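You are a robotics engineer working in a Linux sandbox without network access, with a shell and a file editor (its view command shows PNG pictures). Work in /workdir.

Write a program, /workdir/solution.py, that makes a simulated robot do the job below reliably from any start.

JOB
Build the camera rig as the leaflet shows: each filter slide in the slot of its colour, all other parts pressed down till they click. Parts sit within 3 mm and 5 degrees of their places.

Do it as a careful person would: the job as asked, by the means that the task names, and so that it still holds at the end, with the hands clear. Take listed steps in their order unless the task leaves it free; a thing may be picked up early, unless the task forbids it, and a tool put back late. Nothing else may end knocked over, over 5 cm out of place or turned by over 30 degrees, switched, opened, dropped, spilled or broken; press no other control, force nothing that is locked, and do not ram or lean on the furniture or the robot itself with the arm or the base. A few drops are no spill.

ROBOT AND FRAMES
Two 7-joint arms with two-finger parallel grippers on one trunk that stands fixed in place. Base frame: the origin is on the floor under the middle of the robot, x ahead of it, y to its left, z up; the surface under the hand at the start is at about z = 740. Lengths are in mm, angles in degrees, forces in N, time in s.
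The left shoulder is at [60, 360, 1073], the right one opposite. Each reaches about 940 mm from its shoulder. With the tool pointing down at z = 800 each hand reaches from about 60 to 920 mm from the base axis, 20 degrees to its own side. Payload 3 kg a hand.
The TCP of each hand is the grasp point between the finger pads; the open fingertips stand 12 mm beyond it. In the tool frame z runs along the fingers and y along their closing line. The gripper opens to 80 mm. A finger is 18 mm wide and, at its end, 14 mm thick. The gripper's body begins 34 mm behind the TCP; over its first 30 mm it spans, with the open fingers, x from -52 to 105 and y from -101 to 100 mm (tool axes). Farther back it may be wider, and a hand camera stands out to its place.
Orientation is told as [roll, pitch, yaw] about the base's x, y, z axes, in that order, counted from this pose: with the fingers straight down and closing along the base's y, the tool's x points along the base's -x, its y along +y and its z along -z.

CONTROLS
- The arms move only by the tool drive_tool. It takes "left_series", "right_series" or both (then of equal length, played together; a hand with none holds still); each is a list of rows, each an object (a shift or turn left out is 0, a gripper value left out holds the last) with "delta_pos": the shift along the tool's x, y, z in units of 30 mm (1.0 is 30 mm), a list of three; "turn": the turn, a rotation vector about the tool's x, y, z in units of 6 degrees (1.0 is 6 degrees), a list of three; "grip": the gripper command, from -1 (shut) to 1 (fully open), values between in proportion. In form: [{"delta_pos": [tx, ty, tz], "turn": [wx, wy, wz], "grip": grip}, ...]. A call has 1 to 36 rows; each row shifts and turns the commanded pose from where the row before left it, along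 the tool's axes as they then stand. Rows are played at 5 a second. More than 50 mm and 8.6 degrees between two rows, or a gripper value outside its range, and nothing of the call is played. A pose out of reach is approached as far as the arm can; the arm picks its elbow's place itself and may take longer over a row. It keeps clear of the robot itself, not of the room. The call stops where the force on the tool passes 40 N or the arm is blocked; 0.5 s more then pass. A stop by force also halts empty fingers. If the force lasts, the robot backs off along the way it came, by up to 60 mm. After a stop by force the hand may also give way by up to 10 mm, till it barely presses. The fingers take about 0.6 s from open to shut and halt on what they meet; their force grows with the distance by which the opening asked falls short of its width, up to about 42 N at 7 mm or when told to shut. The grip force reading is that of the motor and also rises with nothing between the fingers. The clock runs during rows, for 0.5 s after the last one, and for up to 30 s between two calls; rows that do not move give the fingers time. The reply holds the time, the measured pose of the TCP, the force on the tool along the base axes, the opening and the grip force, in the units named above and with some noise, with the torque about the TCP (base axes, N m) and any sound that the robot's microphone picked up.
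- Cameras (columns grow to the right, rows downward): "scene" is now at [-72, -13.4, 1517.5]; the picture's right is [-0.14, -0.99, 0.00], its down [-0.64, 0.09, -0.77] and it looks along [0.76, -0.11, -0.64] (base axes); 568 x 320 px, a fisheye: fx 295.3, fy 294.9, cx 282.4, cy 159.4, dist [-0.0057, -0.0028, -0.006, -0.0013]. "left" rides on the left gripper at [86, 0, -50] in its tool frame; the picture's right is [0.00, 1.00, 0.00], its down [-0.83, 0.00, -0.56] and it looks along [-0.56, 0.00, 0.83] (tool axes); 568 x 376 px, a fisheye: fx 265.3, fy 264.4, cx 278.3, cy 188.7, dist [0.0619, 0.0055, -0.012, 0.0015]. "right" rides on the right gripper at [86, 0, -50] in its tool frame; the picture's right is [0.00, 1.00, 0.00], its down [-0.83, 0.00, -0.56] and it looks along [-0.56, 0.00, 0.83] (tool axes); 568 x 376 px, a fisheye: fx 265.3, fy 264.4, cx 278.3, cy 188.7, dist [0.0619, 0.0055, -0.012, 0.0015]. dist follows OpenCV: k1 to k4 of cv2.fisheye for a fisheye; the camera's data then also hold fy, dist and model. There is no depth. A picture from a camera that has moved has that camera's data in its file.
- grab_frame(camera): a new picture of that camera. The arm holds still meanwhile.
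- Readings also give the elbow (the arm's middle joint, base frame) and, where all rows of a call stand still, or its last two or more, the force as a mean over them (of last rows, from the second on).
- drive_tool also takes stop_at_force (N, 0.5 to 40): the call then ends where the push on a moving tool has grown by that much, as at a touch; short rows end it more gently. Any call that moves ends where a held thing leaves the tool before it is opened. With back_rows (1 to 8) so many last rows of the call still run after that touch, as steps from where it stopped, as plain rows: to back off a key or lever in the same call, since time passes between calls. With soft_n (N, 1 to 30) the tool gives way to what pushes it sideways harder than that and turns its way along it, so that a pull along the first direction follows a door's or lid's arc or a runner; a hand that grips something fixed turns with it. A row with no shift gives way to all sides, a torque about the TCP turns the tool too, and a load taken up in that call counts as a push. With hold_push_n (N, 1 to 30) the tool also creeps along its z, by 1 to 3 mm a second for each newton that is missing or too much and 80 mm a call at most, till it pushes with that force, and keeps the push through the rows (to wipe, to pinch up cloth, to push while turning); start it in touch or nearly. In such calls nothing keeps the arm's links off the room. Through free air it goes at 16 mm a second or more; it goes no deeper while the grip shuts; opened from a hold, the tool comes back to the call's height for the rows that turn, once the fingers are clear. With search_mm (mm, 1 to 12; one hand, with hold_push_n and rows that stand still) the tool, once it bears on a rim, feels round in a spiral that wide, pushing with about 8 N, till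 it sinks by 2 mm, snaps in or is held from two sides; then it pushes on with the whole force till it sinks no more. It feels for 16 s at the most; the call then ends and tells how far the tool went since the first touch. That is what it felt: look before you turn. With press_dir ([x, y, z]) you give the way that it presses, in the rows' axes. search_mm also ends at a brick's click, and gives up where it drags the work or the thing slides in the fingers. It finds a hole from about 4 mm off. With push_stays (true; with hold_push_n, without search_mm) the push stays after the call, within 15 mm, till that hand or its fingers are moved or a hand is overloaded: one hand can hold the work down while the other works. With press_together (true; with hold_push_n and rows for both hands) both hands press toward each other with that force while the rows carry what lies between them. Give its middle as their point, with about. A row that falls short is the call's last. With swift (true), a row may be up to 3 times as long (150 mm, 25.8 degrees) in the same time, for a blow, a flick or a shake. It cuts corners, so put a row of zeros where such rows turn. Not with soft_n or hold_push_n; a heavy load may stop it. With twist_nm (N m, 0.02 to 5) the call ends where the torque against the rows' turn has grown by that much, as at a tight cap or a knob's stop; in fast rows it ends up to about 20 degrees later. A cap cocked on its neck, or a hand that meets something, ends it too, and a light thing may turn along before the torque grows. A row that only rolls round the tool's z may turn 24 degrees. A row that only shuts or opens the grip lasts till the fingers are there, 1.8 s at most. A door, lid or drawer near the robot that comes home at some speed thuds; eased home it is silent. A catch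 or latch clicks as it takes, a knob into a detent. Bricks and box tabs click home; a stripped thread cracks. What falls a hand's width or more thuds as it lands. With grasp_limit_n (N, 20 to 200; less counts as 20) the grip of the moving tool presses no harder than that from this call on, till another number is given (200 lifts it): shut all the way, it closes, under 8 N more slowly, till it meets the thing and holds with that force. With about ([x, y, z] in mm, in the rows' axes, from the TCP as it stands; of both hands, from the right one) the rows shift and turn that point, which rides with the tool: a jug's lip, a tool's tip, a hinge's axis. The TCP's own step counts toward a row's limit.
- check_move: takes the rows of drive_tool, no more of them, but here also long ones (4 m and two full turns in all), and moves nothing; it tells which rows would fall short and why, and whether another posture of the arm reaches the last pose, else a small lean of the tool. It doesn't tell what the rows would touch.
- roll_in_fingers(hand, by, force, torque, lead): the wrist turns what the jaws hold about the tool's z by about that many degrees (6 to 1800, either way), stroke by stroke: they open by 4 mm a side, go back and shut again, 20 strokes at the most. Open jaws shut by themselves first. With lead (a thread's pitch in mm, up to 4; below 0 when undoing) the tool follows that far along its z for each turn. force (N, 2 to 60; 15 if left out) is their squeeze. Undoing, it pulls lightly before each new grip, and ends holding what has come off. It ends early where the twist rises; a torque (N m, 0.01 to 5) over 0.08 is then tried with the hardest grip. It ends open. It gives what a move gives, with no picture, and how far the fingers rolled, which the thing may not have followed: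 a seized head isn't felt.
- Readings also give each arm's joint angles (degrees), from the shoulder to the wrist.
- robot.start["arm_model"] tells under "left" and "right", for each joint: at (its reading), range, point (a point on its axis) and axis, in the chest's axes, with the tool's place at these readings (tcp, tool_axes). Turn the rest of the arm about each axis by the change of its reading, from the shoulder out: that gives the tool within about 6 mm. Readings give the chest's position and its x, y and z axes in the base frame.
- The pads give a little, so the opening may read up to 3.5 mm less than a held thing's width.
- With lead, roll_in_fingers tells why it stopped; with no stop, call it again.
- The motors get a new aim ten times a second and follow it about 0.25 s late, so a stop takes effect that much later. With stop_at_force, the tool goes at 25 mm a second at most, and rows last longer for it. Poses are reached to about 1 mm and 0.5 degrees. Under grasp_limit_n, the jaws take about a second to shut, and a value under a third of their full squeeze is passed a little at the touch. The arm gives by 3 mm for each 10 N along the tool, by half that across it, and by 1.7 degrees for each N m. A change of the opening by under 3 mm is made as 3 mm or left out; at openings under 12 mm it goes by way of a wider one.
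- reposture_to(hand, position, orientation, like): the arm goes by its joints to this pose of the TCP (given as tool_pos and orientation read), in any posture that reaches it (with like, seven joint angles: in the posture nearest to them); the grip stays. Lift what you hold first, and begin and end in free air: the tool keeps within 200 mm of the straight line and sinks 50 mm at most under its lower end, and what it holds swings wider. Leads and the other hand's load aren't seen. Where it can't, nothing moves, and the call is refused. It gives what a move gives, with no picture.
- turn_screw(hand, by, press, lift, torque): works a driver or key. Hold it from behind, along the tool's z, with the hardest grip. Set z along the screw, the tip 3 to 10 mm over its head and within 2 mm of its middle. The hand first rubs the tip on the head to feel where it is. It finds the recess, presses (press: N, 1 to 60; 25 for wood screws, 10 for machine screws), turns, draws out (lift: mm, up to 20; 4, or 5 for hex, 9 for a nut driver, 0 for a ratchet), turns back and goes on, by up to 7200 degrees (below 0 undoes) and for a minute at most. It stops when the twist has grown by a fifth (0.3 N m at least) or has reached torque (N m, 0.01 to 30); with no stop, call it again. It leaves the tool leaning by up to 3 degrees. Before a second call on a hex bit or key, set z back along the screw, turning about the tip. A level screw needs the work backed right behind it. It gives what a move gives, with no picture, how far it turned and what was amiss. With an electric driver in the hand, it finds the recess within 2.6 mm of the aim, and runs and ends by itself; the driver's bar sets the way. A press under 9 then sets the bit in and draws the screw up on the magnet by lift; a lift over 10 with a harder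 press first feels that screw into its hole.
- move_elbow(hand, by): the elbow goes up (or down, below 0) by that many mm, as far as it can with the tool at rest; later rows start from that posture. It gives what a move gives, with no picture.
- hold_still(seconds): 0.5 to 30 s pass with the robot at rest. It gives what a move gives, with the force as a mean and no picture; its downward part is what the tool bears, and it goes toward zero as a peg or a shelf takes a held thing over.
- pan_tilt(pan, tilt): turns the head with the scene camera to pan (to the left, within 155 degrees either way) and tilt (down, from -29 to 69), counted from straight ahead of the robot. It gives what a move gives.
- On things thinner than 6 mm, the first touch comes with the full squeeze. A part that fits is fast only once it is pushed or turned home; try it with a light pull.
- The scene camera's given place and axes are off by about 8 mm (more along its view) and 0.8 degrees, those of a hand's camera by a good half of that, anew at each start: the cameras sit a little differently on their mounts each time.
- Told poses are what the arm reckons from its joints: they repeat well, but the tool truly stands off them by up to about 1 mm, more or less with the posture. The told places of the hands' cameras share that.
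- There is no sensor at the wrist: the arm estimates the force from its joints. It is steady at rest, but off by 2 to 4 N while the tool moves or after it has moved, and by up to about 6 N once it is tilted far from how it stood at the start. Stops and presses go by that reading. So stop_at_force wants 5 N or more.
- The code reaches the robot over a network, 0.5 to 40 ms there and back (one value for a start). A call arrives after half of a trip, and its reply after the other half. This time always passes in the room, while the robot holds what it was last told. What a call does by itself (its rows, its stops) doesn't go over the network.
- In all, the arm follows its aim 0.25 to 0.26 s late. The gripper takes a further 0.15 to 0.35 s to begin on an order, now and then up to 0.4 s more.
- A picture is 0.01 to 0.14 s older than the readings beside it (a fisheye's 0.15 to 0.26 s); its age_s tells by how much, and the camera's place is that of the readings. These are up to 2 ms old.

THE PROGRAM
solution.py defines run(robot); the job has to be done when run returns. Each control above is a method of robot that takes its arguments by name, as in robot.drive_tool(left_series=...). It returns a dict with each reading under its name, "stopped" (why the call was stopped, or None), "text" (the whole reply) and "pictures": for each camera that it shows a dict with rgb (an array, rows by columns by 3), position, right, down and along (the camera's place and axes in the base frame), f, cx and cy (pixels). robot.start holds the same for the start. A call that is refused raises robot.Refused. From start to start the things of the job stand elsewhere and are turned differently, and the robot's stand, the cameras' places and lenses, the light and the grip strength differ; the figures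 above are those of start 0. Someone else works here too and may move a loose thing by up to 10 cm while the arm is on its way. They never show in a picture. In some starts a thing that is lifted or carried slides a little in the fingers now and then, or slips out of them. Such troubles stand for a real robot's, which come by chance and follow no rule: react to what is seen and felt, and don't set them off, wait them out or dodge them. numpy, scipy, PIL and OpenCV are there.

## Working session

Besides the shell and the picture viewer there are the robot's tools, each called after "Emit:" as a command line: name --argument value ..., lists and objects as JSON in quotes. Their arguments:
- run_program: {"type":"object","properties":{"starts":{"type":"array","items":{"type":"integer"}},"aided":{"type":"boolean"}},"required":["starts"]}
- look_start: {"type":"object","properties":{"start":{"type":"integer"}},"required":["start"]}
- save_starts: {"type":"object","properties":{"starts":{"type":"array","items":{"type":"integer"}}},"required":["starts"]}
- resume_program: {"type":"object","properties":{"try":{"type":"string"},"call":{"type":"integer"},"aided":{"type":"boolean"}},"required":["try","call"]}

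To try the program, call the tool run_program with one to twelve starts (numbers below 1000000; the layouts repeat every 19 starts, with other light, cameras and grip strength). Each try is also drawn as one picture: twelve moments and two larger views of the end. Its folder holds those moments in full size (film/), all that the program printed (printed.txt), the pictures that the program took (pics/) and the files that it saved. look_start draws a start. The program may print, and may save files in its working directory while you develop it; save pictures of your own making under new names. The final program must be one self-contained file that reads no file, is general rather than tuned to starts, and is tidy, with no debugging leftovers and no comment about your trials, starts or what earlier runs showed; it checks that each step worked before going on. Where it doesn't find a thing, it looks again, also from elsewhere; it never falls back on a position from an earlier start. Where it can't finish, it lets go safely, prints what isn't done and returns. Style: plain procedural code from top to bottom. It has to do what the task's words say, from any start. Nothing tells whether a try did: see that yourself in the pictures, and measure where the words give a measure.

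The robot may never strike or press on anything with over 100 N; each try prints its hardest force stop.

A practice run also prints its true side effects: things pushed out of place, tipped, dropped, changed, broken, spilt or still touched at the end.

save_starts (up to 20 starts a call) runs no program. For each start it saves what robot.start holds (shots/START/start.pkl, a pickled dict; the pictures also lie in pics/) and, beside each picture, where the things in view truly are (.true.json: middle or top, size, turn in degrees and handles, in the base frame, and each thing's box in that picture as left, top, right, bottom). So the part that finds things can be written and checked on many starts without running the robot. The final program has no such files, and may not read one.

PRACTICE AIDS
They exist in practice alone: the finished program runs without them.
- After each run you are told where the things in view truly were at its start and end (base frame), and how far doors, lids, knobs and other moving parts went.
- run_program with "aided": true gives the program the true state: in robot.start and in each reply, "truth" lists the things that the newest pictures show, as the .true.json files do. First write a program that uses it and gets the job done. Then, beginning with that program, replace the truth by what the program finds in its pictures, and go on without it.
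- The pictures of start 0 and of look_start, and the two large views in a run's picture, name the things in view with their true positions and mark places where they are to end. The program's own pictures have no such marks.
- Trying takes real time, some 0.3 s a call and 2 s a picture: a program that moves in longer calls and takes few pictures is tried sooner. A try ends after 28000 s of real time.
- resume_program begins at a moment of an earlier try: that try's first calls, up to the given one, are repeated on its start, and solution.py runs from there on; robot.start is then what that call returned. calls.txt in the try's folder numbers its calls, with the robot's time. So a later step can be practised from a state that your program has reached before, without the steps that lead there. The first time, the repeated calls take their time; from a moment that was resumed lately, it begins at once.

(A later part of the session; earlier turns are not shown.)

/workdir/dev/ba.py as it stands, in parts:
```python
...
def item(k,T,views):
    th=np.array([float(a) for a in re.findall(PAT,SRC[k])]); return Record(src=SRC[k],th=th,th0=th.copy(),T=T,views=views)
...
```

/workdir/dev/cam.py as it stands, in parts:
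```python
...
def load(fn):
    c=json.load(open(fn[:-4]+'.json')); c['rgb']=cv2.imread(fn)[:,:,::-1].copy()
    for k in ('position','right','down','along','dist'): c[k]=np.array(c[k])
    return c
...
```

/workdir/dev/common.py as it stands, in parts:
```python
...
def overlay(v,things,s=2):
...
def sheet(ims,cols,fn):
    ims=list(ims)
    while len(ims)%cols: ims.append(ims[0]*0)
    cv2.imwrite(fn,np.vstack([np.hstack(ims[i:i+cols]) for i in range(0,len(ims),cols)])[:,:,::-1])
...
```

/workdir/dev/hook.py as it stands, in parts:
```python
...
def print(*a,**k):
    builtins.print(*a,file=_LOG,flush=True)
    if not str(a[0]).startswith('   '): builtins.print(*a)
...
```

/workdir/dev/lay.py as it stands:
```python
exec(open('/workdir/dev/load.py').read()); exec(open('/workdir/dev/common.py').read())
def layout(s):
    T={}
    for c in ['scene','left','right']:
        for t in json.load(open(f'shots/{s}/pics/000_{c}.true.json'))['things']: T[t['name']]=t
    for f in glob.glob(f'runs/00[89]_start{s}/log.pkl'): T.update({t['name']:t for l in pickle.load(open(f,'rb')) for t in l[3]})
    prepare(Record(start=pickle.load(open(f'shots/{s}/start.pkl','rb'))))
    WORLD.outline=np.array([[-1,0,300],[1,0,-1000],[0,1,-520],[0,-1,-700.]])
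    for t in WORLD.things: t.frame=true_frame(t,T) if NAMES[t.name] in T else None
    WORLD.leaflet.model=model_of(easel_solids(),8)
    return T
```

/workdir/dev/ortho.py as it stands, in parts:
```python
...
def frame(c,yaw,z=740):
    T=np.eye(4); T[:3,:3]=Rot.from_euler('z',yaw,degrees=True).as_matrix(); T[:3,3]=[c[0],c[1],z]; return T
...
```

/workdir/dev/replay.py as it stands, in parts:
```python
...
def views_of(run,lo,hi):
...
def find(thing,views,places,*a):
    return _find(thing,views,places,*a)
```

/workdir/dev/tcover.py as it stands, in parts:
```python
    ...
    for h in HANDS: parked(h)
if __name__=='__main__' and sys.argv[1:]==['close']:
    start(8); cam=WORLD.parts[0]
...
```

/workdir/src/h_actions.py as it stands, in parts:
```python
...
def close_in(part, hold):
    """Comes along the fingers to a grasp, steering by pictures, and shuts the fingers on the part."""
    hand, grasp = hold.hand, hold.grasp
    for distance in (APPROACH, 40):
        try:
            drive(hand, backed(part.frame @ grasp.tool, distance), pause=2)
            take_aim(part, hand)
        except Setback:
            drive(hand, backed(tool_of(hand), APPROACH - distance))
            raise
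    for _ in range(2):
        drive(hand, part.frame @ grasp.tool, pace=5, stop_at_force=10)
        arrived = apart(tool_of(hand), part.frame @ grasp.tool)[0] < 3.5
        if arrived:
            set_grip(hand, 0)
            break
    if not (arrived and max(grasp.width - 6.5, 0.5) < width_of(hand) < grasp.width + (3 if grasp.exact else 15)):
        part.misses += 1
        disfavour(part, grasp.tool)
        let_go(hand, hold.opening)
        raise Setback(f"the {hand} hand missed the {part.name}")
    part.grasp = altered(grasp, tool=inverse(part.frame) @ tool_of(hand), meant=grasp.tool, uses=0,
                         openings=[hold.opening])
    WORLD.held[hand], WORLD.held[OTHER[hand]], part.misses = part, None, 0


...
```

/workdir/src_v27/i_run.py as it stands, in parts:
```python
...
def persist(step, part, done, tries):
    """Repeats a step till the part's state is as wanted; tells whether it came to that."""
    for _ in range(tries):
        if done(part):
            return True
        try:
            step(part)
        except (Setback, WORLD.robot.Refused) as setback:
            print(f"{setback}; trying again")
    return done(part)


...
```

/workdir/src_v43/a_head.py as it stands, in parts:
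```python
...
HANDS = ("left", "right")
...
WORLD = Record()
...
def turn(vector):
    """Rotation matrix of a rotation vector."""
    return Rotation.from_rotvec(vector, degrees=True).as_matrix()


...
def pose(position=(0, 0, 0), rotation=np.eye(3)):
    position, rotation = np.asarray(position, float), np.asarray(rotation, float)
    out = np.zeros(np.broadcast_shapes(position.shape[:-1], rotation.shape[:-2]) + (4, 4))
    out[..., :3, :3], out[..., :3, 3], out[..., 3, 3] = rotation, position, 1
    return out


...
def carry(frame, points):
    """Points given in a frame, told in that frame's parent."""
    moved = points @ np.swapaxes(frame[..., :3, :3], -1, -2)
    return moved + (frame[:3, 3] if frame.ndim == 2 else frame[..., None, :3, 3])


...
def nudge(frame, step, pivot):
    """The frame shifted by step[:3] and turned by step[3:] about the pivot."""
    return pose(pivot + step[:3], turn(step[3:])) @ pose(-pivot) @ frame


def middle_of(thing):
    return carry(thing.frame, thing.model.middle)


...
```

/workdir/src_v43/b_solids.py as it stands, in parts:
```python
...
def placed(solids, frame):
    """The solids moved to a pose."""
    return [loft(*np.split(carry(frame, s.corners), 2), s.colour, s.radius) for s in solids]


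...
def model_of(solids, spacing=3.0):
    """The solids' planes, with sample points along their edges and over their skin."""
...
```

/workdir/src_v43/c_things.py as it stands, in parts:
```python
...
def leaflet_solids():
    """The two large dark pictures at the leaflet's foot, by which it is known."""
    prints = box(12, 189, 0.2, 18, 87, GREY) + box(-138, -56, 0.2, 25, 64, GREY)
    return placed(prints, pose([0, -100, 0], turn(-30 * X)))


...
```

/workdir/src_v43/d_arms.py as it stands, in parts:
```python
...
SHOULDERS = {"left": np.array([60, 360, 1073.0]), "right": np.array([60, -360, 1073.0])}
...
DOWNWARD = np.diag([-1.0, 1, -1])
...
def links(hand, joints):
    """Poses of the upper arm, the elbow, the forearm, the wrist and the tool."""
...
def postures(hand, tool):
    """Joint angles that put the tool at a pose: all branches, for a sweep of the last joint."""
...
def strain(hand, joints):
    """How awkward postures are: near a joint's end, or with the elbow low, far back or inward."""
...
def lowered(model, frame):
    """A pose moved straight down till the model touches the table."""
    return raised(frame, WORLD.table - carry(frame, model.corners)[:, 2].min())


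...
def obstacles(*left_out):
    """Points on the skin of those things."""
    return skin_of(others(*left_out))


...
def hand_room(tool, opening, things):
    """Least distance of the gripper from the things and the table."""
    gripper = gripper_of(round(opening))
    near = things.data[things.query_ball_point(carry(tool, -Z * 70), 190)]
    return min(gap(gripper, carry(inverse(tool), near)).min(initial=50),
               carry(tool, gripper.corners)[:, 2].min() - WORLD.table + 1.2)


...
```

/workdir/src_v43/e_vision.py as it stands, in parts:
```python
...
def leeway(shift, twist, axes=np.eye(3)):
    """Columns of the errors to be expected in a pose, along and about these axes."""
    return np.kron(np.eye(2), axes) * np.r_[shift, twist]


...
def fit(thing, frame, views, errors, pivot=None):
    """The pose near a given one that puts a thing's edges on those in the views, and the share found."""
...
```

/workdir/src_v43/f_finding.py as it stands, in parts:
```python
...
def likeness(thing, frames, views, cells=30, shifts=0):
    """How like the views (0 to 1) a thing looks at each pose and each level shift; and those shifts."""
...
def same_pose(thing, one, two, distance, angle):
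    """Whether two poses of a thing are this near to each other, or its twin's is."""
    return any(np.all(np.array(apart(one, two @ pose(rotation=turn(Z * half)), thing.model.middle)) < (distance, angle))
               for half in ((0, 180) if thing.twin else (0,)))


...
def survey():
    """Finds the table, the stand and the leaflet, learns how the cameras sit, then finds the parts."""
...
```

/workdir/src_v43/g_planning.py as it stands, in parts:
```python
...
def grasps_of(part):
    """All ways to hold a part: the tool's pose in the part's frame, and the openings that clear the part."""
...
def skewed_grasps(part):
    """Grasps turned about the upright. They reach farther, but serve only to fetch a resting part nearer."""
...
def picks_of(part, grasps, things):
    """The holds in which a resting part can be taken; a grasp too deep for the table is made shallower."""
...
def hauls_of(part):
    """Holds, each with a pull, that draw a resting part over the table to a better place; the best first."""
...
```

View /workdir/runs/043_start163/film.png

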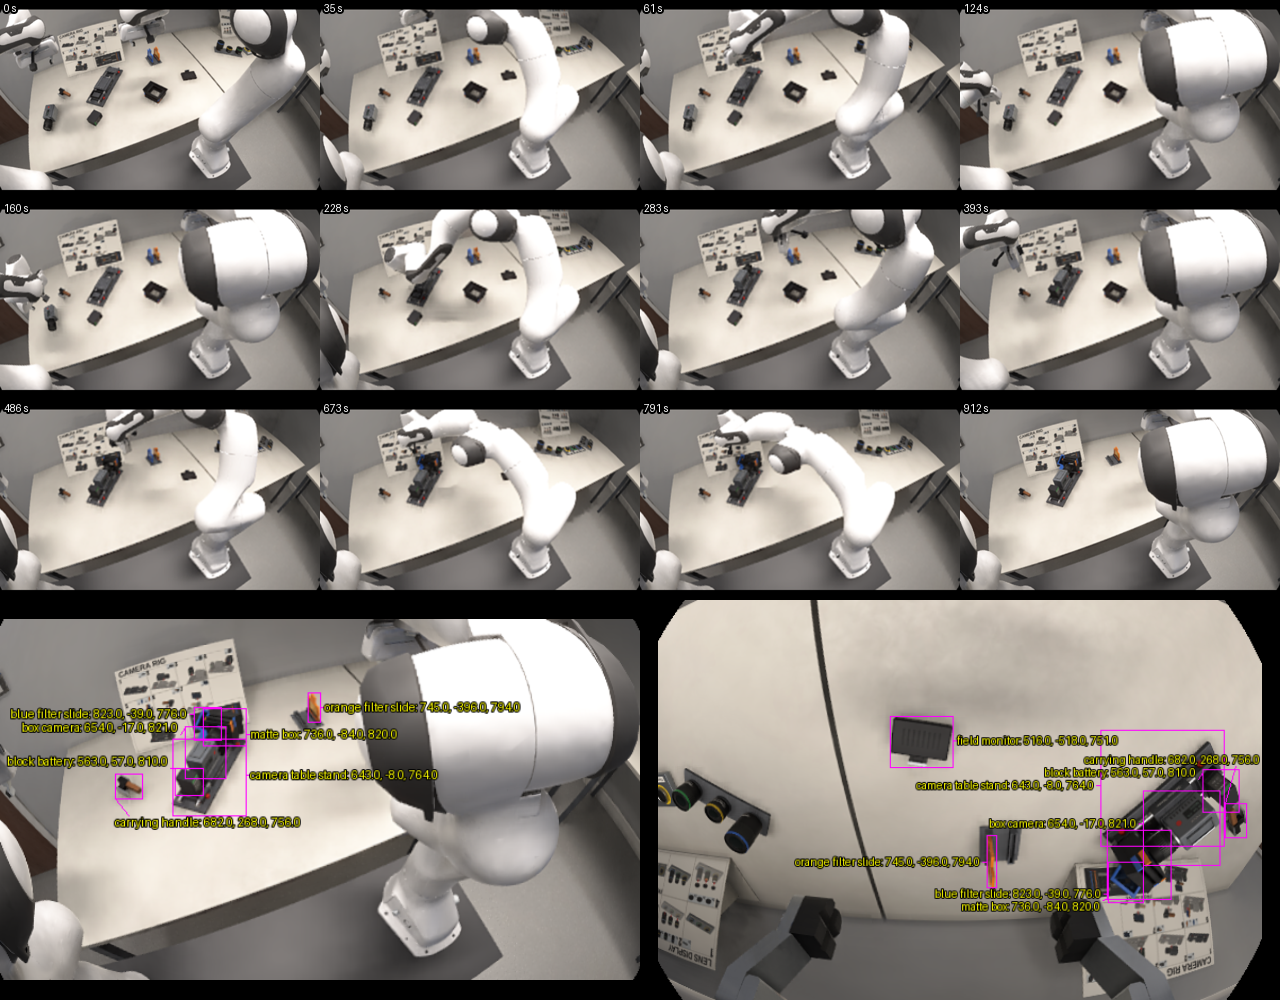

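```bash
cd /workdir; cat /tmp/show.py; ls runs/043_start163 runs/043_start163/pics | head -30; grep -n -v -E "reposture_to$|drive_tool$|grab_frame$" runs/043_start163/calls.txt | head; cat /tmp/ends.py; cat dev/replay.py
```

```text
import sys,os,cv2,numpy as np
r=sys.argv[1]; want=list(map(int,sys.argv[2:]))
p='/workdir/runs/%s/'%r
g=[int(l.split()[0]) for l in open(p+'calls.txt') if 'grab_frame' in l]
pics=sorted((f for f in os.listdir(p+'pics') if f.endswith('png') and not f.startswith('000')),key=lambda f:int(f.split("_")[0]))
m=dict(zip(g,pics))
im=[cv2.putText(cv2.imread(p+'pics/'+m[n]),'%d %s'%(n,m[n][4:-4]),(5,368),0,0.6,(0,255,255),2) for n in want]
while len(im)%3: im.append(im[0]*0)
cv2.imwrite('/tmp/show.jpg',np.vstack([np.hstack(im[i:i+3]) for i in range(0,len(im),3)]))
runs/043_start163:
calls.txt
film
film.png
pics
printed.txt
solution.py

runs/043_start163/pics:
000_left.json
000_left.png
000_right.json
000_right.png
000_scene.json
000_scene.png
006_left.json
006_left.png
010_left.json
010_left.png
014_left.json
014_left.png
019_left.json
019_left.png
023_left.json
023_left.png
027_right.json
027_right.png
032_right.json
032_right.png
036_right.json
87:87 150.6 s hold_still
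350:350 517.1 s hold_still
import numpy as np,sys
# stand x,y,yaw ; orange, blue, camera, battery, matte, handle, monitor: x,y,z,yaw
E={
98:[(606,27,42),(682,96,836,42),(697,108,836,-138),(617,37,821,42),(530,-41,810,-138),(695,108,820,42),(591,14,879,42),(612,33,934,42)],
99:[(616,-195,-171),(514,-211,836,9),(495,-214,836,9),(601,-197,821,-171),(716,-179,810,-171),(497,-214,820,-171),(635,-192,879,-171),(608,-197,934,-171)],
100:[(545,-57,174),(442,-46,836,-6),(424,-43,836,-6),(530,-55,821,174),(646,-68,810,174),(425,-44,820,174),(565,-59,879,174),(537,-56,934,174)],
101:[(522,258,-137),(446,188,836,43),(433,176,836,43),(511,248,821,-137),(597,327,810,43),(434,176,820,-137),(537,271,879,-137),(516,252,934,-137)],
102:[(531,-11,127),(469,71,836,-53),(457,86,836,-53),(522,1,821,127),(592,-93,810,128),(458,85,820,127),(543,-27,879,127),(526,-4,934,127)],
103:[(632,-9,-91),(630,-111,836,-91),(629,-130,836,-91),(631,-24,821,-91),(634,93,810,89),(629,-130,820,-91),(632,11,879,-91),(631,-17,934,-91)],
104:[(624,-23,117),(578,69,836,-64),(570,86,836,-63),(617,-10,821,117),(670,-114,810,-63),(570,84,820,117),(633,-41,879,117),(620,-16,934,117)],
105:[(523,-61,159),(427,-24,836,-21),(410,-17,836,-21),(509,-55,821,159),(618,-98,810,159),(410,-17,820,159),(541,-68,879,159),(515,-58,934,159)],
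106:[(643,-8,-39),(722,-72,836,-39),(737,-83,836,-39),(654,-17,821,-38),(563,57,810,141),(736,-83,820,-39),(627,5,879,-39),(649,-13,934,-39)],
107:[(529,-86,-45),(602,-157,836,-45),(616,-171,836,-45),(540,-96,821,-45),(456,-14,810,135),(615,-170,820,-45),(515,-72,879,-45),(535,-91,934,-45)],
108:[(667,-49,-124),(611,-135,836,-123),(600,-151,836,-123),(658,-62,821,-124),(723,36,810,56),(600,-150,820,-123),(678,-33,879,-123),(663,-56,934,-124)],
109:[(594,128,-170),(493,111,836,10),(474,108,836,10),(579,125,821,-170),(695,145,810,-170),(475,108,820,-170),(614,131,879,-171),(586,127,934,-171)],
}
W=np.array([(102.7,0,836),(121.7,0,836),(15,0,821),(-102,0,810),(121,0,820),(-20,0,879),(8,0,934)])
for k,v in E.items():
    x,y,a=v[0]; c,s=np.cos(np.radians(a)),np.sin(np.radians(a)); P=np.array(v[1:],float)
    L=np.c_[(P[:,0]-x)*c+(P[:,1]-y)*s,-(P[:,0]-x)*s+(P[:,1]-y)*c,P[:,2]]
    half=np.array([180,180,360,180,360,360,360])
    print(k,'max off %.1f mm'%np.linalg.norm(L-W,axis=1).max(),'max turn %.0f deg'%np.abs((P[:,3]-a+half/2)%half-half/2).max())
exec(open('/workdir/dev/lay.py').read())
import re
def views_of(run,lo,hi):
    out=[]
    ns=[int(l.split()[0]) for l in open(f'runs/{run}/calls.txt') if 'grab_frame' in l]
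    fs=sorted([f for f in glob.glob(f'runs/{run}/pics/*.json') if '/000_' not in f and 'true' not in f],key=lambda f:int(os.path.basename(f).split('_')[0]))
    for n,f in zip(ns,fs):
        hand=os.path.basename(f)[:-5].split('_')[1]
        if not lo<=n<=hi: continue
        p=json.load(open(f)); p['rgb']=cv2.imread(f[:-4]+'png')[:,:,::-1]
        st=dict(WORLD.state)
        R=Rotation.from_matrix(np.array([p['right'],p['down'],p['along']]).T@np.array([[0,1,0],[-.829,0,-.559],[-.559,0,.829]])).as_matrix()
        for h in HANDS:
            tool=pose(np.array(p['position'])-R@LENS,R) if h==hand else pose([430,SHOULDERS[h][1]*1.3,1120],DOWNWARD)
            st[h+'_tool_pos']=tool[:3,3]; st[h+'_orientation']=Rotation.from_matrix(tool[:3,:3]@DOWNWARD).as_euler('xyz',degrees=True); st[h+'_grip_width']=80
            if h!=hand:
                j=postures(h,tool); st[h+'_joint angles']=j[strain(h,j).argmin()]
        WORLD.state=st
        v=view_of(p,hand); v.n=n; out.append(v)
    return out
def mounts_of(run):
    l=[l for l in open(f'runs/{run}/log.txt') if 'calib' in l][0]
    a=re.findall(r'\[(.*?)\]',l)[-2:]
    WORLD.mounts={h:np.array(x.split(),float) for h,x in zip(HANDS,a)}
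_find=find
def find(thing,views,places,*a):
    return _find(thing,views,places,*a)
```

```bash
cd /workdir; sed -n 330,385p runs/043_start163/calls.txt | tr '\n' ';'; echo; G=$(awk '$4=="grab_frame" && $1>335 {print $1}' runs/043_start163/calls.txt | head -9); echo $G; python3 /tmp/show.py 043_start163 $G
```

```text
330 490.9 s reposture_to;331 492.0 s drive_tool;332 492.1 s grab_frame;333 494.1 s reposture_to;334 496.0 s reposture_to;335 497.1 s drive_tool;336 497.2 s grab_frame;337 499.6 s reposture_to;338 501.1 s drive_tool;339 502.2 s drive_tool;340 502.2 s grab_frame;341 503.9 s drive_tool;342 503.9 s grab_frame;343 506.3 s drive_tool;344 507.8 s drive_tool;345 509.3 s drive_tool;346 510.9 s drive_tool;347 510.9 s grab_frame;348 513.4 s reposture_to;349 514.6 s reposture_to;350 517.1 s hold_still;351 519.1 s reposture_to;352 521.0 s reposture_to;353 523.0 s reposture_to;354 524.9 s drive_tool;355 526.0 s drive_tool;356 526.1 s grab_frame;357 527.9 s reposture_to;358 529.6 s reposture_to;359 530.8 s drive_tool;360 530.8 s grab_frame;361 538.1 s reposture_to;362 539.9 s reposture_to;363 541.0 s drive_tool;364 541.0 s grab_frame;365 542.7 s reposture_to;366 544.2 s reposture_to;367 545.3 s drive_tool;368 545.3 s grab_frame;369 553.3 s reposture_to;370 554.8 s reposture_to;371 555.9 s drive_tool;372 556.0 s grab_frame;373 557.6 s reposture_to;374 559.2 s reposture_to;375 560.3 s drive_tool;376 560.4 s grab_frame;377 567.4 s reposture_to;378 568.8 s reposture_to;379 569.9 s drive_tool;380 570.0 s grab_frame;381 572.1 s reposture_to;382 573.2 s drive_tool;383 573.2 s grab_frame;384 580.6 s reposture_to;385 582.1 s reposture_to;
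336 340 342 347 356 360 364 368 372
```

View /tmp/show.jpg

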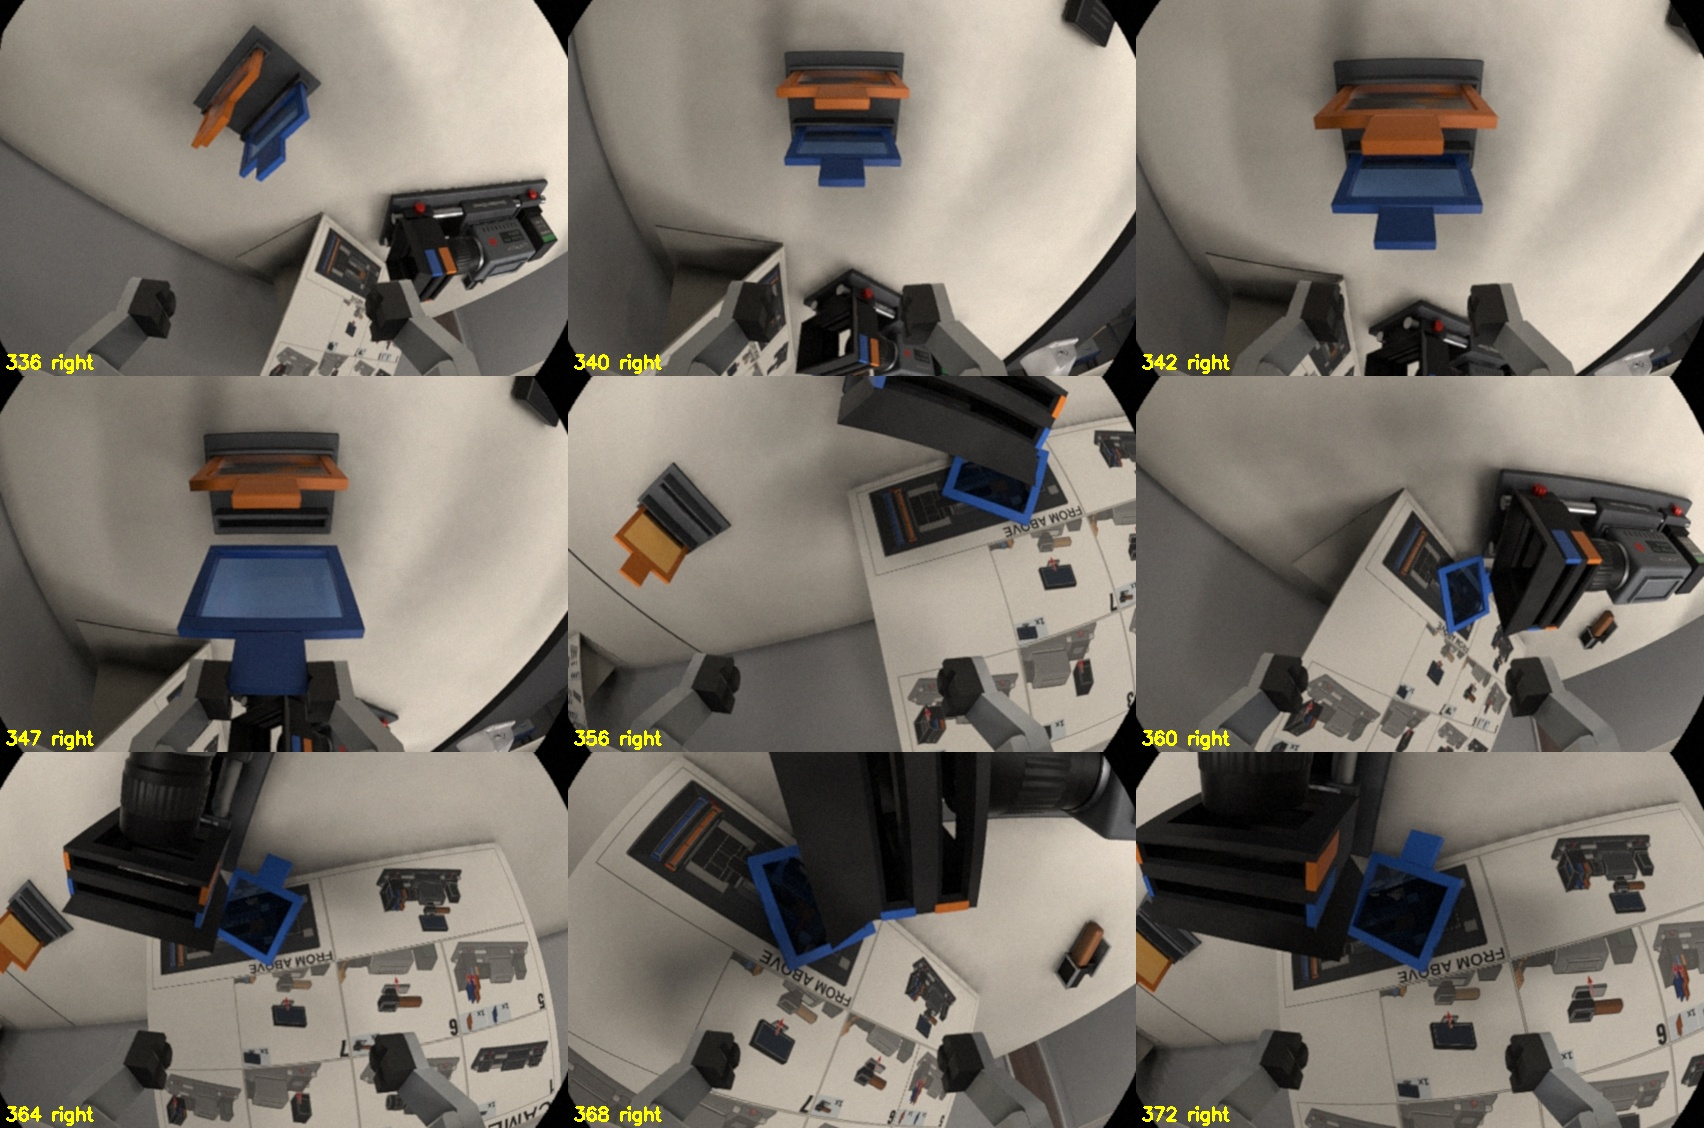

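```bash
cd /workdir; cat dev/common.py; cat > dev/t163.py <<'E'
exec(open('/workdir/dev/replay.py').read())
RUN='043_start163'
layout(11)
for t in WORLD.things: t.frame=None
WORLD.leaflet.model=model_of(leaflet_solids(),3.0)
WORLD.outline=np.array([[1,0,-1005.0]])
g=[int(l.split()[0]) for l in open(f'runs/{RUN}/calls.txt') if 'grab_frame' in l]
V=views_of(RUN,0,g[15]); it=iter([V[:10]]); 
sweep=lambda h:next(it)
la=iter([V[10:13],V[13:16]]); look_around=lambda *a:next(la); park=lambda h:None
survey()
for t in WORLD.things: print(t.name,None if t.frame is None else t.frame[:3,3])
for p in WORLD.parts[:3]:
    WORLD.stand.model=model_of(WORLD.stand.model.solids+placed(p.model.solids,p.seat),4); p.built,p.frame=True,None
b=WORLD.parts[3]; b.fallen=True; b.last=b.frame
out=[]
for lo in (356,364,372,380,388,396):
    W=views_of(RUN,lo,lo+7); b.frame=None
    r=find(b,W,[np.array([820,-40,770.])]); print(lo,len(W),r,r and (middle_of(b),b.frame[2,:3]))
    if r: out.append(b.frame); b.last=b.frame
pickle.dump(dict(frames={t.name:t.frame for t in WORLD.things},out=out,table=WORLD.table,mounts=WORLD.mounts,tones=WORLD.tones,outline=WORLD.outline),open('/tmp/s163.pkl','wb'))
W=views_of(RUN,356,380)
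sheet([overlay(v,[b,WORLD.stand],1) for v in W[:6]],3,'/tmp/show.jpg')
E
python3 dev/t163.py
```

```text
NAMES={'stand':'camera table stand','camera':'box camera','battery':'block battery','matte box':'matte box','blue slide':'blue filter slide','orange slide':'orange filter slide','handle':'carrying handle','monitor':'field monitor','holder':'slotted holder','leaflet':'leaflet'}
def overlay(v,things,s=2):
    im=(255*np.clip(v.smooth*0.85,0,1)**0.7*(0.6+0.4*v.valid[...,None])).astype(np.uint8)
    im=cv2.resize(im,None,fx=s,fy=s,interpolation=cv2.INTER_CUBIC)
    for t in things:
        if t.frame is None: continue
        e=visible_edges(t.model,t.frame,v,others(t))
        if not len(e.pixels): continue
        _,q=nearest_peak(*edge_peaks(v,e,4),np.zeros(len(e.pixels)),1)
        for p,g in zip(e.pixels,q): cv2.circle(im,tuple(np.round(((p+.5)*s-.5)*16).astype(int)),10,(0,255,0) if g>0.4 else (255,0,0),-1,cv2.LINE_AA,4)
    return im[::-1,::-1]
def sheet(ims,cols,fn):
    ims=list(ims)
    while len(ims)%cols: ims.append(ims[0]*0)
    cv2.imwrite(fn,np.vstack([np.hstack(ims[i:i+cols]) for i in range(0,len(ims),cols)])[:,:,::-1])
def true_frame(t,T):
    tr=T[NAMES[t.name]]; n=t.name
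    R={'camera':turn(X*90),'battery':turn(Y*90),'matte box':turn(-Y*90) if tr['tilt']>45 else np.eye(3),'handle':turn(-Y*5)@turn(X*90),'monitor':turn(X*94)}.get(n,np.eye(3))
    if n=='leaflet': return pose([*tr['centre'][:2],740],turn(Z*tr['yaw']))
    return pose(tr['centre'],turn(Z*tr['yaw'])@R)@pose(-t.model.middle)
stand [641.63  -6.69 740.72]
leaflet [920.36  19.31 741.62]
holder [ 743.36 -370.93  739.68]
camera [542.75 330.49 768.39]
battery [452.16  72.82 758.9 ]
matte box [ 480.63 -301.15  757.41]
blue slide [ 740.56 -343.25  745.43]
orange slide [ 745.17 -395.26  744.16]
handle [666.48 288.75 757.45]
monitor [ 551.09 -523.82  751.95]
356 2 True (array([829.24, -25.88, 761.22]), array([ 0.87,  0.42, -0.25]))
364 2 True (array([831.64, -36.28, 753.28]), array([0.98, 0.21, 0.02]))
372 2 True (array([832.01, -35.42, 754.06]), array([0.98, 0.2 , 0.01]))
380 3 True (array([832.14, -35.16, 754.74]), array([0.98, 0.19, 0.01]))
388 2 True (array([831.87, -35.13, 754.78]), array([0.98, 0.19, 0.01]))
396 2 True (array([831.73, -35.18, 755.6 ]), array([0.98, 0.18, 0.01]))
```

```bash
cd /workdir; cat > dev/t163b.py <<'E'
exec(open('/workdir/dev/replay.py').read())
RUN='043_start163'
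layout(11); S=pickle.load(open('/tmp/s163.pkl','rb'))
for t in WORLD.things: t.frame=S['frames'][t.name]
WORLD.table,WORLD.mounts,WORLD.tones,WORLD.outline=S['table'],S['mounts'],S['tones'],S['outline']
for p in WORLD.parts[:3]:
    WORLD.stand.model=model_of(WORLD.stand.model.solids+placed(p.model.solids,p.seat),4); p.built,p.frame=True,None
b=WORLD.parts[3]; b.fallen=True
def put(hand,j):
    t=links(hand,j)[-1]; st=WORLD.state=dict(WORLD.state)
    st[hand+'_joint angles']=j; st[hand+'_tool_pos']=t[:3,3]; st[hand+'_orientation']=Rotation.from_matrix(t[:3,:3]@DOWNWARD).as_euler('xyz',degrees=True)
def parked(hand):
    j=postures(hand,pose([430,SHOULDERS[hand][1]*1.3,1120],DOWNWARD)); put(hand,j[strain(hand,j).argmin()])
if __name__=='__main__' and len(sys.argv)==1:
    W=views_of(RUN,356,420); res=[]
    for tilt in (30,40,50):
      for yaw in range(120,200,15):
       for roll in (-20,0,20):
        R=turn(-Y*tilt)@turn(Z*yaw)@turn(Y*90); b.frame=None
        f=pose([823,-39,776],R)@pose(-b.model.middle)
        f,s=fit(b,f,W[:6],leeway([4]*3,[6]*3)); res.append((s,f))
       break
    res.sort(key=lambda r:-r[0])
    for s,f in res[:5]: print(s,carry(f,b.model.middle),f[:3,2],f[:3,0],likeness(b,[f],W[:6])[0])
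    b.frame=res[0][1]; pickle.dump(b.frame,open('/tmp/b163.pkl','wb'))
    sheet([overlay(v,[b,WORLD.stand],1) for v in W[:6]],3,'/tmp/show.jpg')
E
sed -i '/^       break$/d' dev/t163b.py; python3 dev/t163b.py
```

```text
0.3602446954019529 [821.82 -36.43 775.25] [-0.54  0.64 -0.54] [ 0.76  0.1  -0.65] [[0.82]]
0.3576013290617969 [821.98 -36.5  775.22] [-0.55  0.64 -0.54] [ 0.76  0.1  -0.65] [[0.82]]
0.35695821561805724 [821.72 -36.39 775.35] [-0.54  0.64 -0.54] [ 0.75  0.09 -0.65] [[0.82]]
0.35648112241438873 [821.73 -36.43 775.3 ] [-0.54  0.64 -0.54] [ 0.76  0.09 -0.65] [[0.82]]
0.3543100150727634 [821.78 -36.49 775.23] [-0.54  0.64 -0.55] [ 0.76  0.09 -0.64] [[0.82]]
```

View /tmp/show.jpg

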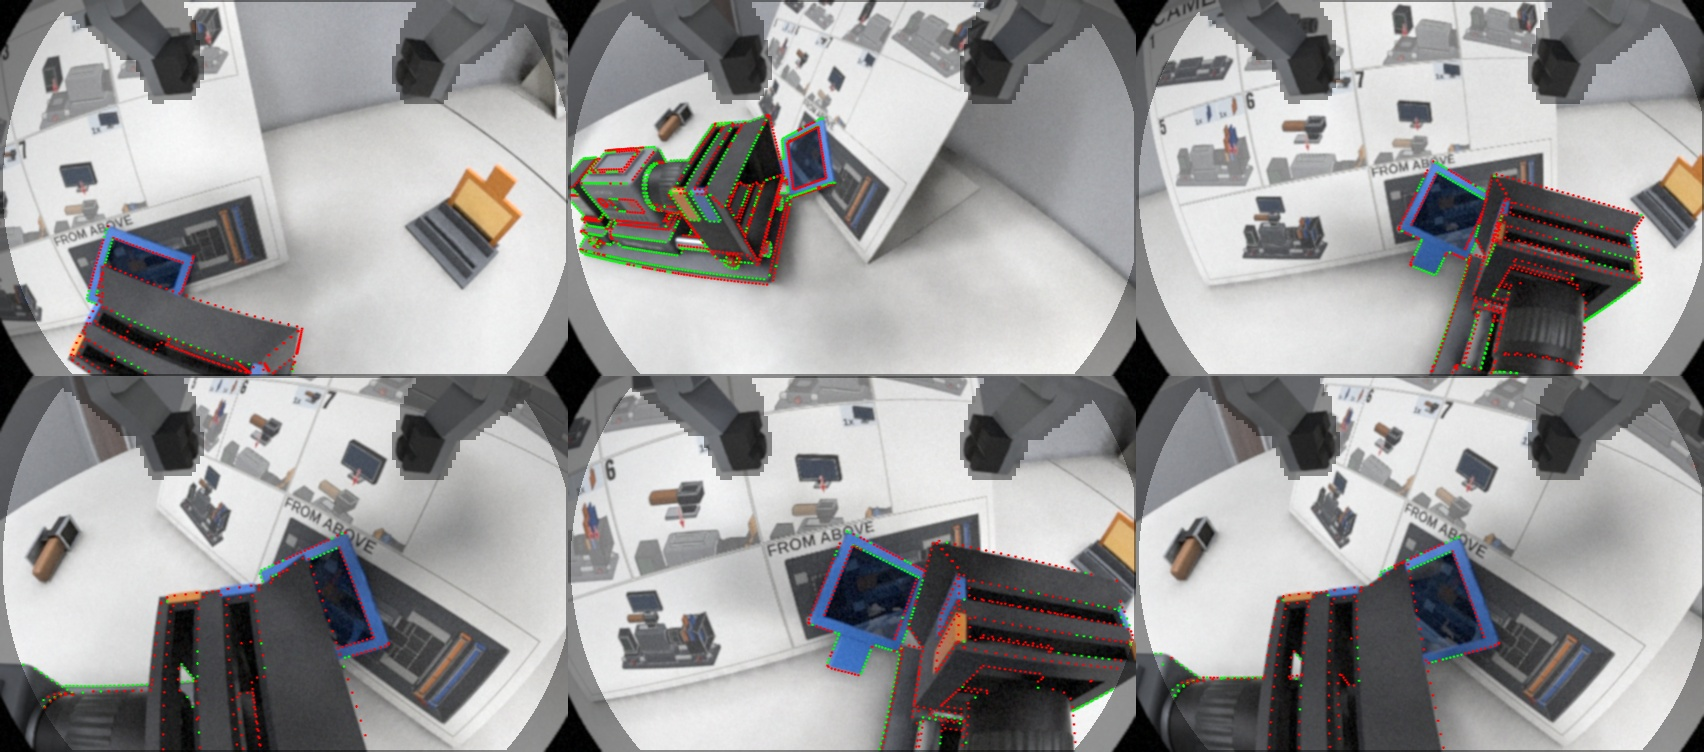

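```bash
cd /workdir; cat > dev/t163c.py <<'E'
import sys; sys.argv.append('x')
exec(open('/workdir/dev/t163b.py').read())
b.frame=pickle.load(open('/tmp/b163.pkl','rb'))
for h in HANDS: parked(h)
things=obstacles(b)
print('picks',len(picks_of(b,grasps_of(b),things)),'skewed',len(picks_of(b,skewed_grasps(b),things)),'hauls',len(hauls_of(b)))
skin=carry(b.frame,b.model.skin); print('room',things.query(skin)[0].min())
t0=time.time()
rot=[turn(Z*be)@turn(-Y*le)@turn(Z*ro)@DOWNWARD for be in range(0,360,30) for le in (0,15,30,45) for ro in range(0,360,30) if le or not be]
for p in [(0,0,90),(0,30,65),(0,-30,65),(0,0,35),(0,35,5),(0,-35,5),(0,0,3),(0,36,35),(0,-36,35)]:
    pt=carry(b.frame,np.array(p,float))+[-3,0,3]
    rooms=np.array([hand_room(pose(pt,R)@pose([0,0,-12]),0,things) for R in rot])
    i=np.argsort(-rooms)[:3]
    print(p,pt,rooms[i],(rooms>3).sum(),[rot[k][:,2] for k in i[:1]],[rot[k][:,0] for k in i[:1]],time.time()-t0)
E
python3 dev/t163c.py
```

```text
picks 0 skewed 0 hauls 0
room 2.700832593573183
(0, 0, 90) [796.5  -10.16 756.06] [ 2.18 -3.91 -3.96] 0 [array([ 0.25, -0.43, -0.87])] [array([ 0.53,  0.81, -0.25])] 0.7338814735412598
(0, 30, 65) [799.22 -49.03 753.49] [-5.46 -8.56 -9.57] 0 [array([-0.25, -0.43, -0.87])] [array([ 0.97, -0.06, -0.25])] 1.4194285869598389
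(0, -30, 65) [821.    -3.33 785.69] [4.45 4.17 4.04] 3 [array([-0.  , -0.5 , -0.87])] [array([-1.,  0., -0.])] 1.9622960090637207
(0, 0, 35) [826.44 -45.4  785.83] [ 0.2  -4.18 -6.44] 0 [array([-0.  , -0.5 , -0.87])] [array([-1.,  0., -0.])] 2.5243382453918457
(0, 35, 5) [830.07 -91.29 783.28] [-6.7  -6.8  -8.16] 0 [array([-0.13, -0.22, -0.97])] [array([ 0.99, -0.01, -0.13])] 3.0482659339904785
(0, -35, 5) [855.48 -37.97 820.86] [5.79 1.57 1.37] 1 [array([ 0.25,  0.43, -0.87])] [array([-0.87,  0.5 ,  0.  ])] 3.4135913848876953
(0, 0, 3) [843.86 -65.91 803.15] [-5.4  -5.5  -5.73] 0 [array([ 0.26,  0.  , -0.97])] [array([-0.84,  0.5 , -0.22])] 3.8497841358184814
(0, 36, 35) [813.37 -72.82 766.51] [-5.6  -6.25 -8.44] 0 [array([-0.22,  0.13, -0.97])] [array([ 0.97,  0.01, -0.22])] 4.4712464809417725
(0, -36, 35) [839.51 -17.98 805.15] [6.42 6.26 3.02] 3 [array([ 0.25, -0.43, -0.87])] [array([-0.97, -0.06, -0.25])] 4.89324951171875
```

```bash
cd /workdir; cat > dev/t163d.py <<'E'
import sys; sys.argv.append('x')
exec(open('/workdir/dev/t163b.py').read())
true=pickle.load(open('/tmp/b163.pkl','rb'))
def trial(name):
    b.last=None
    for lo in (356,364,372,380,388,396,404,412):
        W=views_of(RUN,lo,lo+7); b.frame=None; t0=time.time()
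        r=find(b,W,[np.array([820,-40,770.])]); 
        print(name,lo,len(W),r,r and (middle_of(b),b.frame[:3,2],same_pose(b,b.frame,true,5,8)),'%.1f s'%(time.time()-t0),flush=True)
        if r: b.last=b.frame
def propped(thing, frame):
    twists = [lean * turn(Z * bearing) @ X for lean in (12, 26, 45) for bearing in range(0, 360, 60)]
    return [lowered(thing.model, nudge(frame, np.r_[0, 0, 0, twist], carry(frame, thing.model.middle))) for twist in twists]
trial('45')
E
python3 dev/t163d.py
```

```text
45 356 2 True (array([829.24, -25.89, 761.22]), array([-0.84,  0.48, -0.25]), False) 5.9 s
45 364 2 True (array([831.64, -36.29, 753.28]), array([-0.78,  0.63,  0.02]), False) 7.1 s
45 372 2 True (array([832.03, -35.41, 754.05]), array([-0.81,  0.59,  0.01]), False) 6.5 s
45 380 3 True (array([832.16, -35.16, 754.73]), array([-0.81,  0.59,  0.01]), False) 9.5 s
45 388 2 True (array([831.87, -35.13, 754.78]), array([-0.81,  0.59,  0.01]), False) 7.2 s
45 396 2 True (array([831.7 , -35.21, 755.65]), array([-0.81,  0.59,  0.01]), False) 6.8 s
45 404 2 True (array([831.72, -35.63, 754.93]), array([-0.8 ,  0.59,  0.01]), False) 7.1 s
45 412 2 True (array([831.34, -35.34, 755.46]), array([-0.8 ,  0.6 ,  0.01]), False) 6.4 s
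```

```bash
cd /workdir; cat > dev/t163e.py <<'E'
import sys; sys.argv.append('x')
exec(open('/workdir/dev/t163b.py').read())
true=pickle.load(open('/tmp/b163.pkl','rb')); b.frame=None
for lo,flat in zip((356,364,372,380,388,396),S['out']):
    W=views_of(RUN,lo,lo+7); row=[]
    for f in (flat,true):
        f,s=fit(b,f,W,leeway([3]*3,[2]*3)); row+=[likeness(b,[f],W)[0].item(),s]
    print(lo,np.array(row),[v.frame[:3,3].round() for v in W])
E
python3 dev/t163e.py
```

```text
356 [0.72 0.44 0.76 0.37] [array([ 695., -126.,  987.]), array([ 726., -279.,  988.])]
364 [0.78 0.39 0.83 0.37] [array([684.,  32., 986.]), array([732., -98., 935.])]
372 [0.81 0.26 0.83 0.41] [array([722.,  18., 946.]), array([ 738., -114.,  945.])]
380 [0.85 0.31 0.85 0.39] [array([714.,  -5., 947.]), array([ 732., -107.,  947.]), array([718.,  10., 947.])]
388 [0.8  0.25 0.84 0.38] [array([ 734., -110.,  947.]), array([724.,  24., 948.])]
396 [0.82 0.26 0.84 0.42] [array([ 738., -116.,  948.]), array([720.,  16., 949.])]
```

```bash
cd /workdir; for f in runs/*/printed.txt; do n=$(grep -c "no hand gets" $f); [ $n -gt 0 ] && echo "$f $n $(grep -E 'rig is built|Not built' $f)"; done; echo; cat runs/02[4-8]*/printed.txt runs/039*/printed.txt runs/04[23]*/printed.txt | grep -v -E "^(off|clock)" | sed -e 's/^Setback: //' -e 's/; trying again//' -e 's/\.$//' | sort | uniq -c | sort -rn | head -50
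```

```text
runs/015_start13/printed.txt 24 Not built in: matte box, blue slide, orange slide, handle, monitor
runs/018_start34/printed.txt 5 Not built in: orange slide, handle, monitor
runs/018_start38/printed.txt 27 Not built in: handle, monitor
runs/043_start163/printed.txt 28 Not built in: blue slide, orange slide, handle, monitor

     79 The rig is built
     28 no hand gets at the blue slide
     27 the handle is not to be seen
     13 the camera has left the fingers
      9 the handle has left the fingers
      9 the battery is not where it was
      6 the matte box is not where it was
      6 the camera is not where it was
      5 the matte box has left the fingers
      5 the blue slide has left the fingers
      4 the stand is not where it was
      4 the battery has left the fingers
      3 the right arm finds no free way
      3 the camera is not to be seen
      3 the camera has shifted in the fingers
      2 the right hand missed the handle
      2 the monitor has left the fingers
      2 the left hand missed the monitor
      2 the left hand missed the battery
      2 the left arm was stopped on its way
      2 the handle has shifted in the fingers
      1 the right arm is refused its way
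      1 the orange slide has left the fingers
      1 the monitor has shifted in the fingers
      1 the matte box cannot be made out in the fingers
      1 the left arm is refused its way
      1 the handle did not go home
      1 the battery did not go home
      1 the battery cannot be made out in the fingers
      1 Not built in: handle, monitor
      1 Not built in: camera, battery, matte box, blue slide, orange slide, handle, monitor
      1 Not built in: blue slide, orange slide, handle, monitor
```

```bash
cd /workdir; cat > /tmp/ends2.py <<'E'
import numpy as np
E={
154:[(545,-84,86),(552,19,836,-94),(554,38,836,-94),(546,-69,821,86),(539,-185,810,-94),(553,37,820,86),(544,-104,879,86),(546,-76,934,86)],
155:[(606,27,42),(682,95,836,42),(697,108,836,-138),(617,37,821,42),(530,-41,810,-139),(695,107,820,42),(591,14,879,42),(612,32,934,42)],
156:[(616,-195,-171),(514,-211,836,9),(495,-214,836,9),(601,-198,821,-171),(716,-180,810,-172),(497,-214,820,-171),(635,-192,879,-171),(608,-197,934,-171)],
157:[(545,-57,174),(443,-45,836,-7),(424,-43,836,-6),(530,-55,821,174),(646,-68,810,-6),(425,-44,820,174),(565,-59,879,174),(537,-56,934,174)],
158:[(522,258,-137),(446,189,836,43),(433,175,836,43),(511,248,821,-138),(597,327,810,43),(434,176,820,-137),(537,272,879,-137),(516,253,934,-137)],
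159:[(531,-10,127),(469,72,837,-53),(458,87,837,-53),(521,1,821,128),(592,-92,810,127),(458,86,821,127),(543,-26,879,127),(526,-4,934,127)],
160:[(632,-9,-91),(629,-112,836,-91),(630,-130,836,-91),(631,-24,821,-91),(634,93,810,88),(629,-130,820,-91),(632,11,879,-91),(631,-17,934,-91)],
161:[(624,-23,117),(578,68,836,-63),(569,85,836,-63),(617,-10,821,117),(670,-115,810,117),(570,84,820,117),(633,-41,879,117),(621,-16,934,117)],
162:[(523,-61,159),(427,-24,836,-21),(409,-17,836,-21),(509,-55,821,159),(618,-98,810,159),(410,-17,820,159),(541,-68,879,159),(515,-58,934,159)],
164:[(529,-86,-45),(602,-157,836,-45),(615,-171,836,-45),(540,-96,821,-44),(456,-14,810,135),(615,-170,820,-44),(515,-72,879,-44),(535,-91,934,-44)],
165:[(667,-49,-124),(610,-135,836,-123),(600,-151,836,-123),(659,-62,821,-123),(723,36,810,57),(600,-150,820,-124),(678,-33,879,-123),(662,-56,934,-124)],
}
W=np.array([(102.7,0,836),(121.7,0,836),(15,0,821),(-102,0,810),(121,0,820),(-20,0,879),(8,0,934)])
for k,v in E.items():
    x,y,a=v[0]; c,s=np.cos(np.radians(a)),np.sin(np.radians(a)); P=np.array(v[1:],float)
    L=np.c_[(P[:,0]-x)*c+(P[:,1]-y)*s,-(P[:,0]-x)*s+(P[:,1]-y)*c,P[:,2]]
    half=np.array([180,180,360,180,360,360,360])
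    print(k,'max off %.1f mm'%np.linalg.norm(L-W,axis=1).max(),'max turn %.0f deg'%np.abs((P[:,3]-a+half/2)%half-half/2).max())
E
python3 /tmp/ends2.py
```

```text
154 max off 1.3 mm max turn 0 deg
155 max off 1.3 mm max turn 1 deg
156 max off 1.2 mm max turn 1 deg
157 max off 1.3 mm max turn 1 deg
158 max off 1.4 mm max turn 1 deg
159 max off 1.4 mm max turn 1 deg
160 max off 1.2 mm max turn 1 deg
161 max off 1.2 mm max turn 0 deg
162 max off 0.7 mm max turn 0 deg
164 max off 1.7 mm max turn 1 deg
165 max off 1.5 mm max turn 1 deg
```

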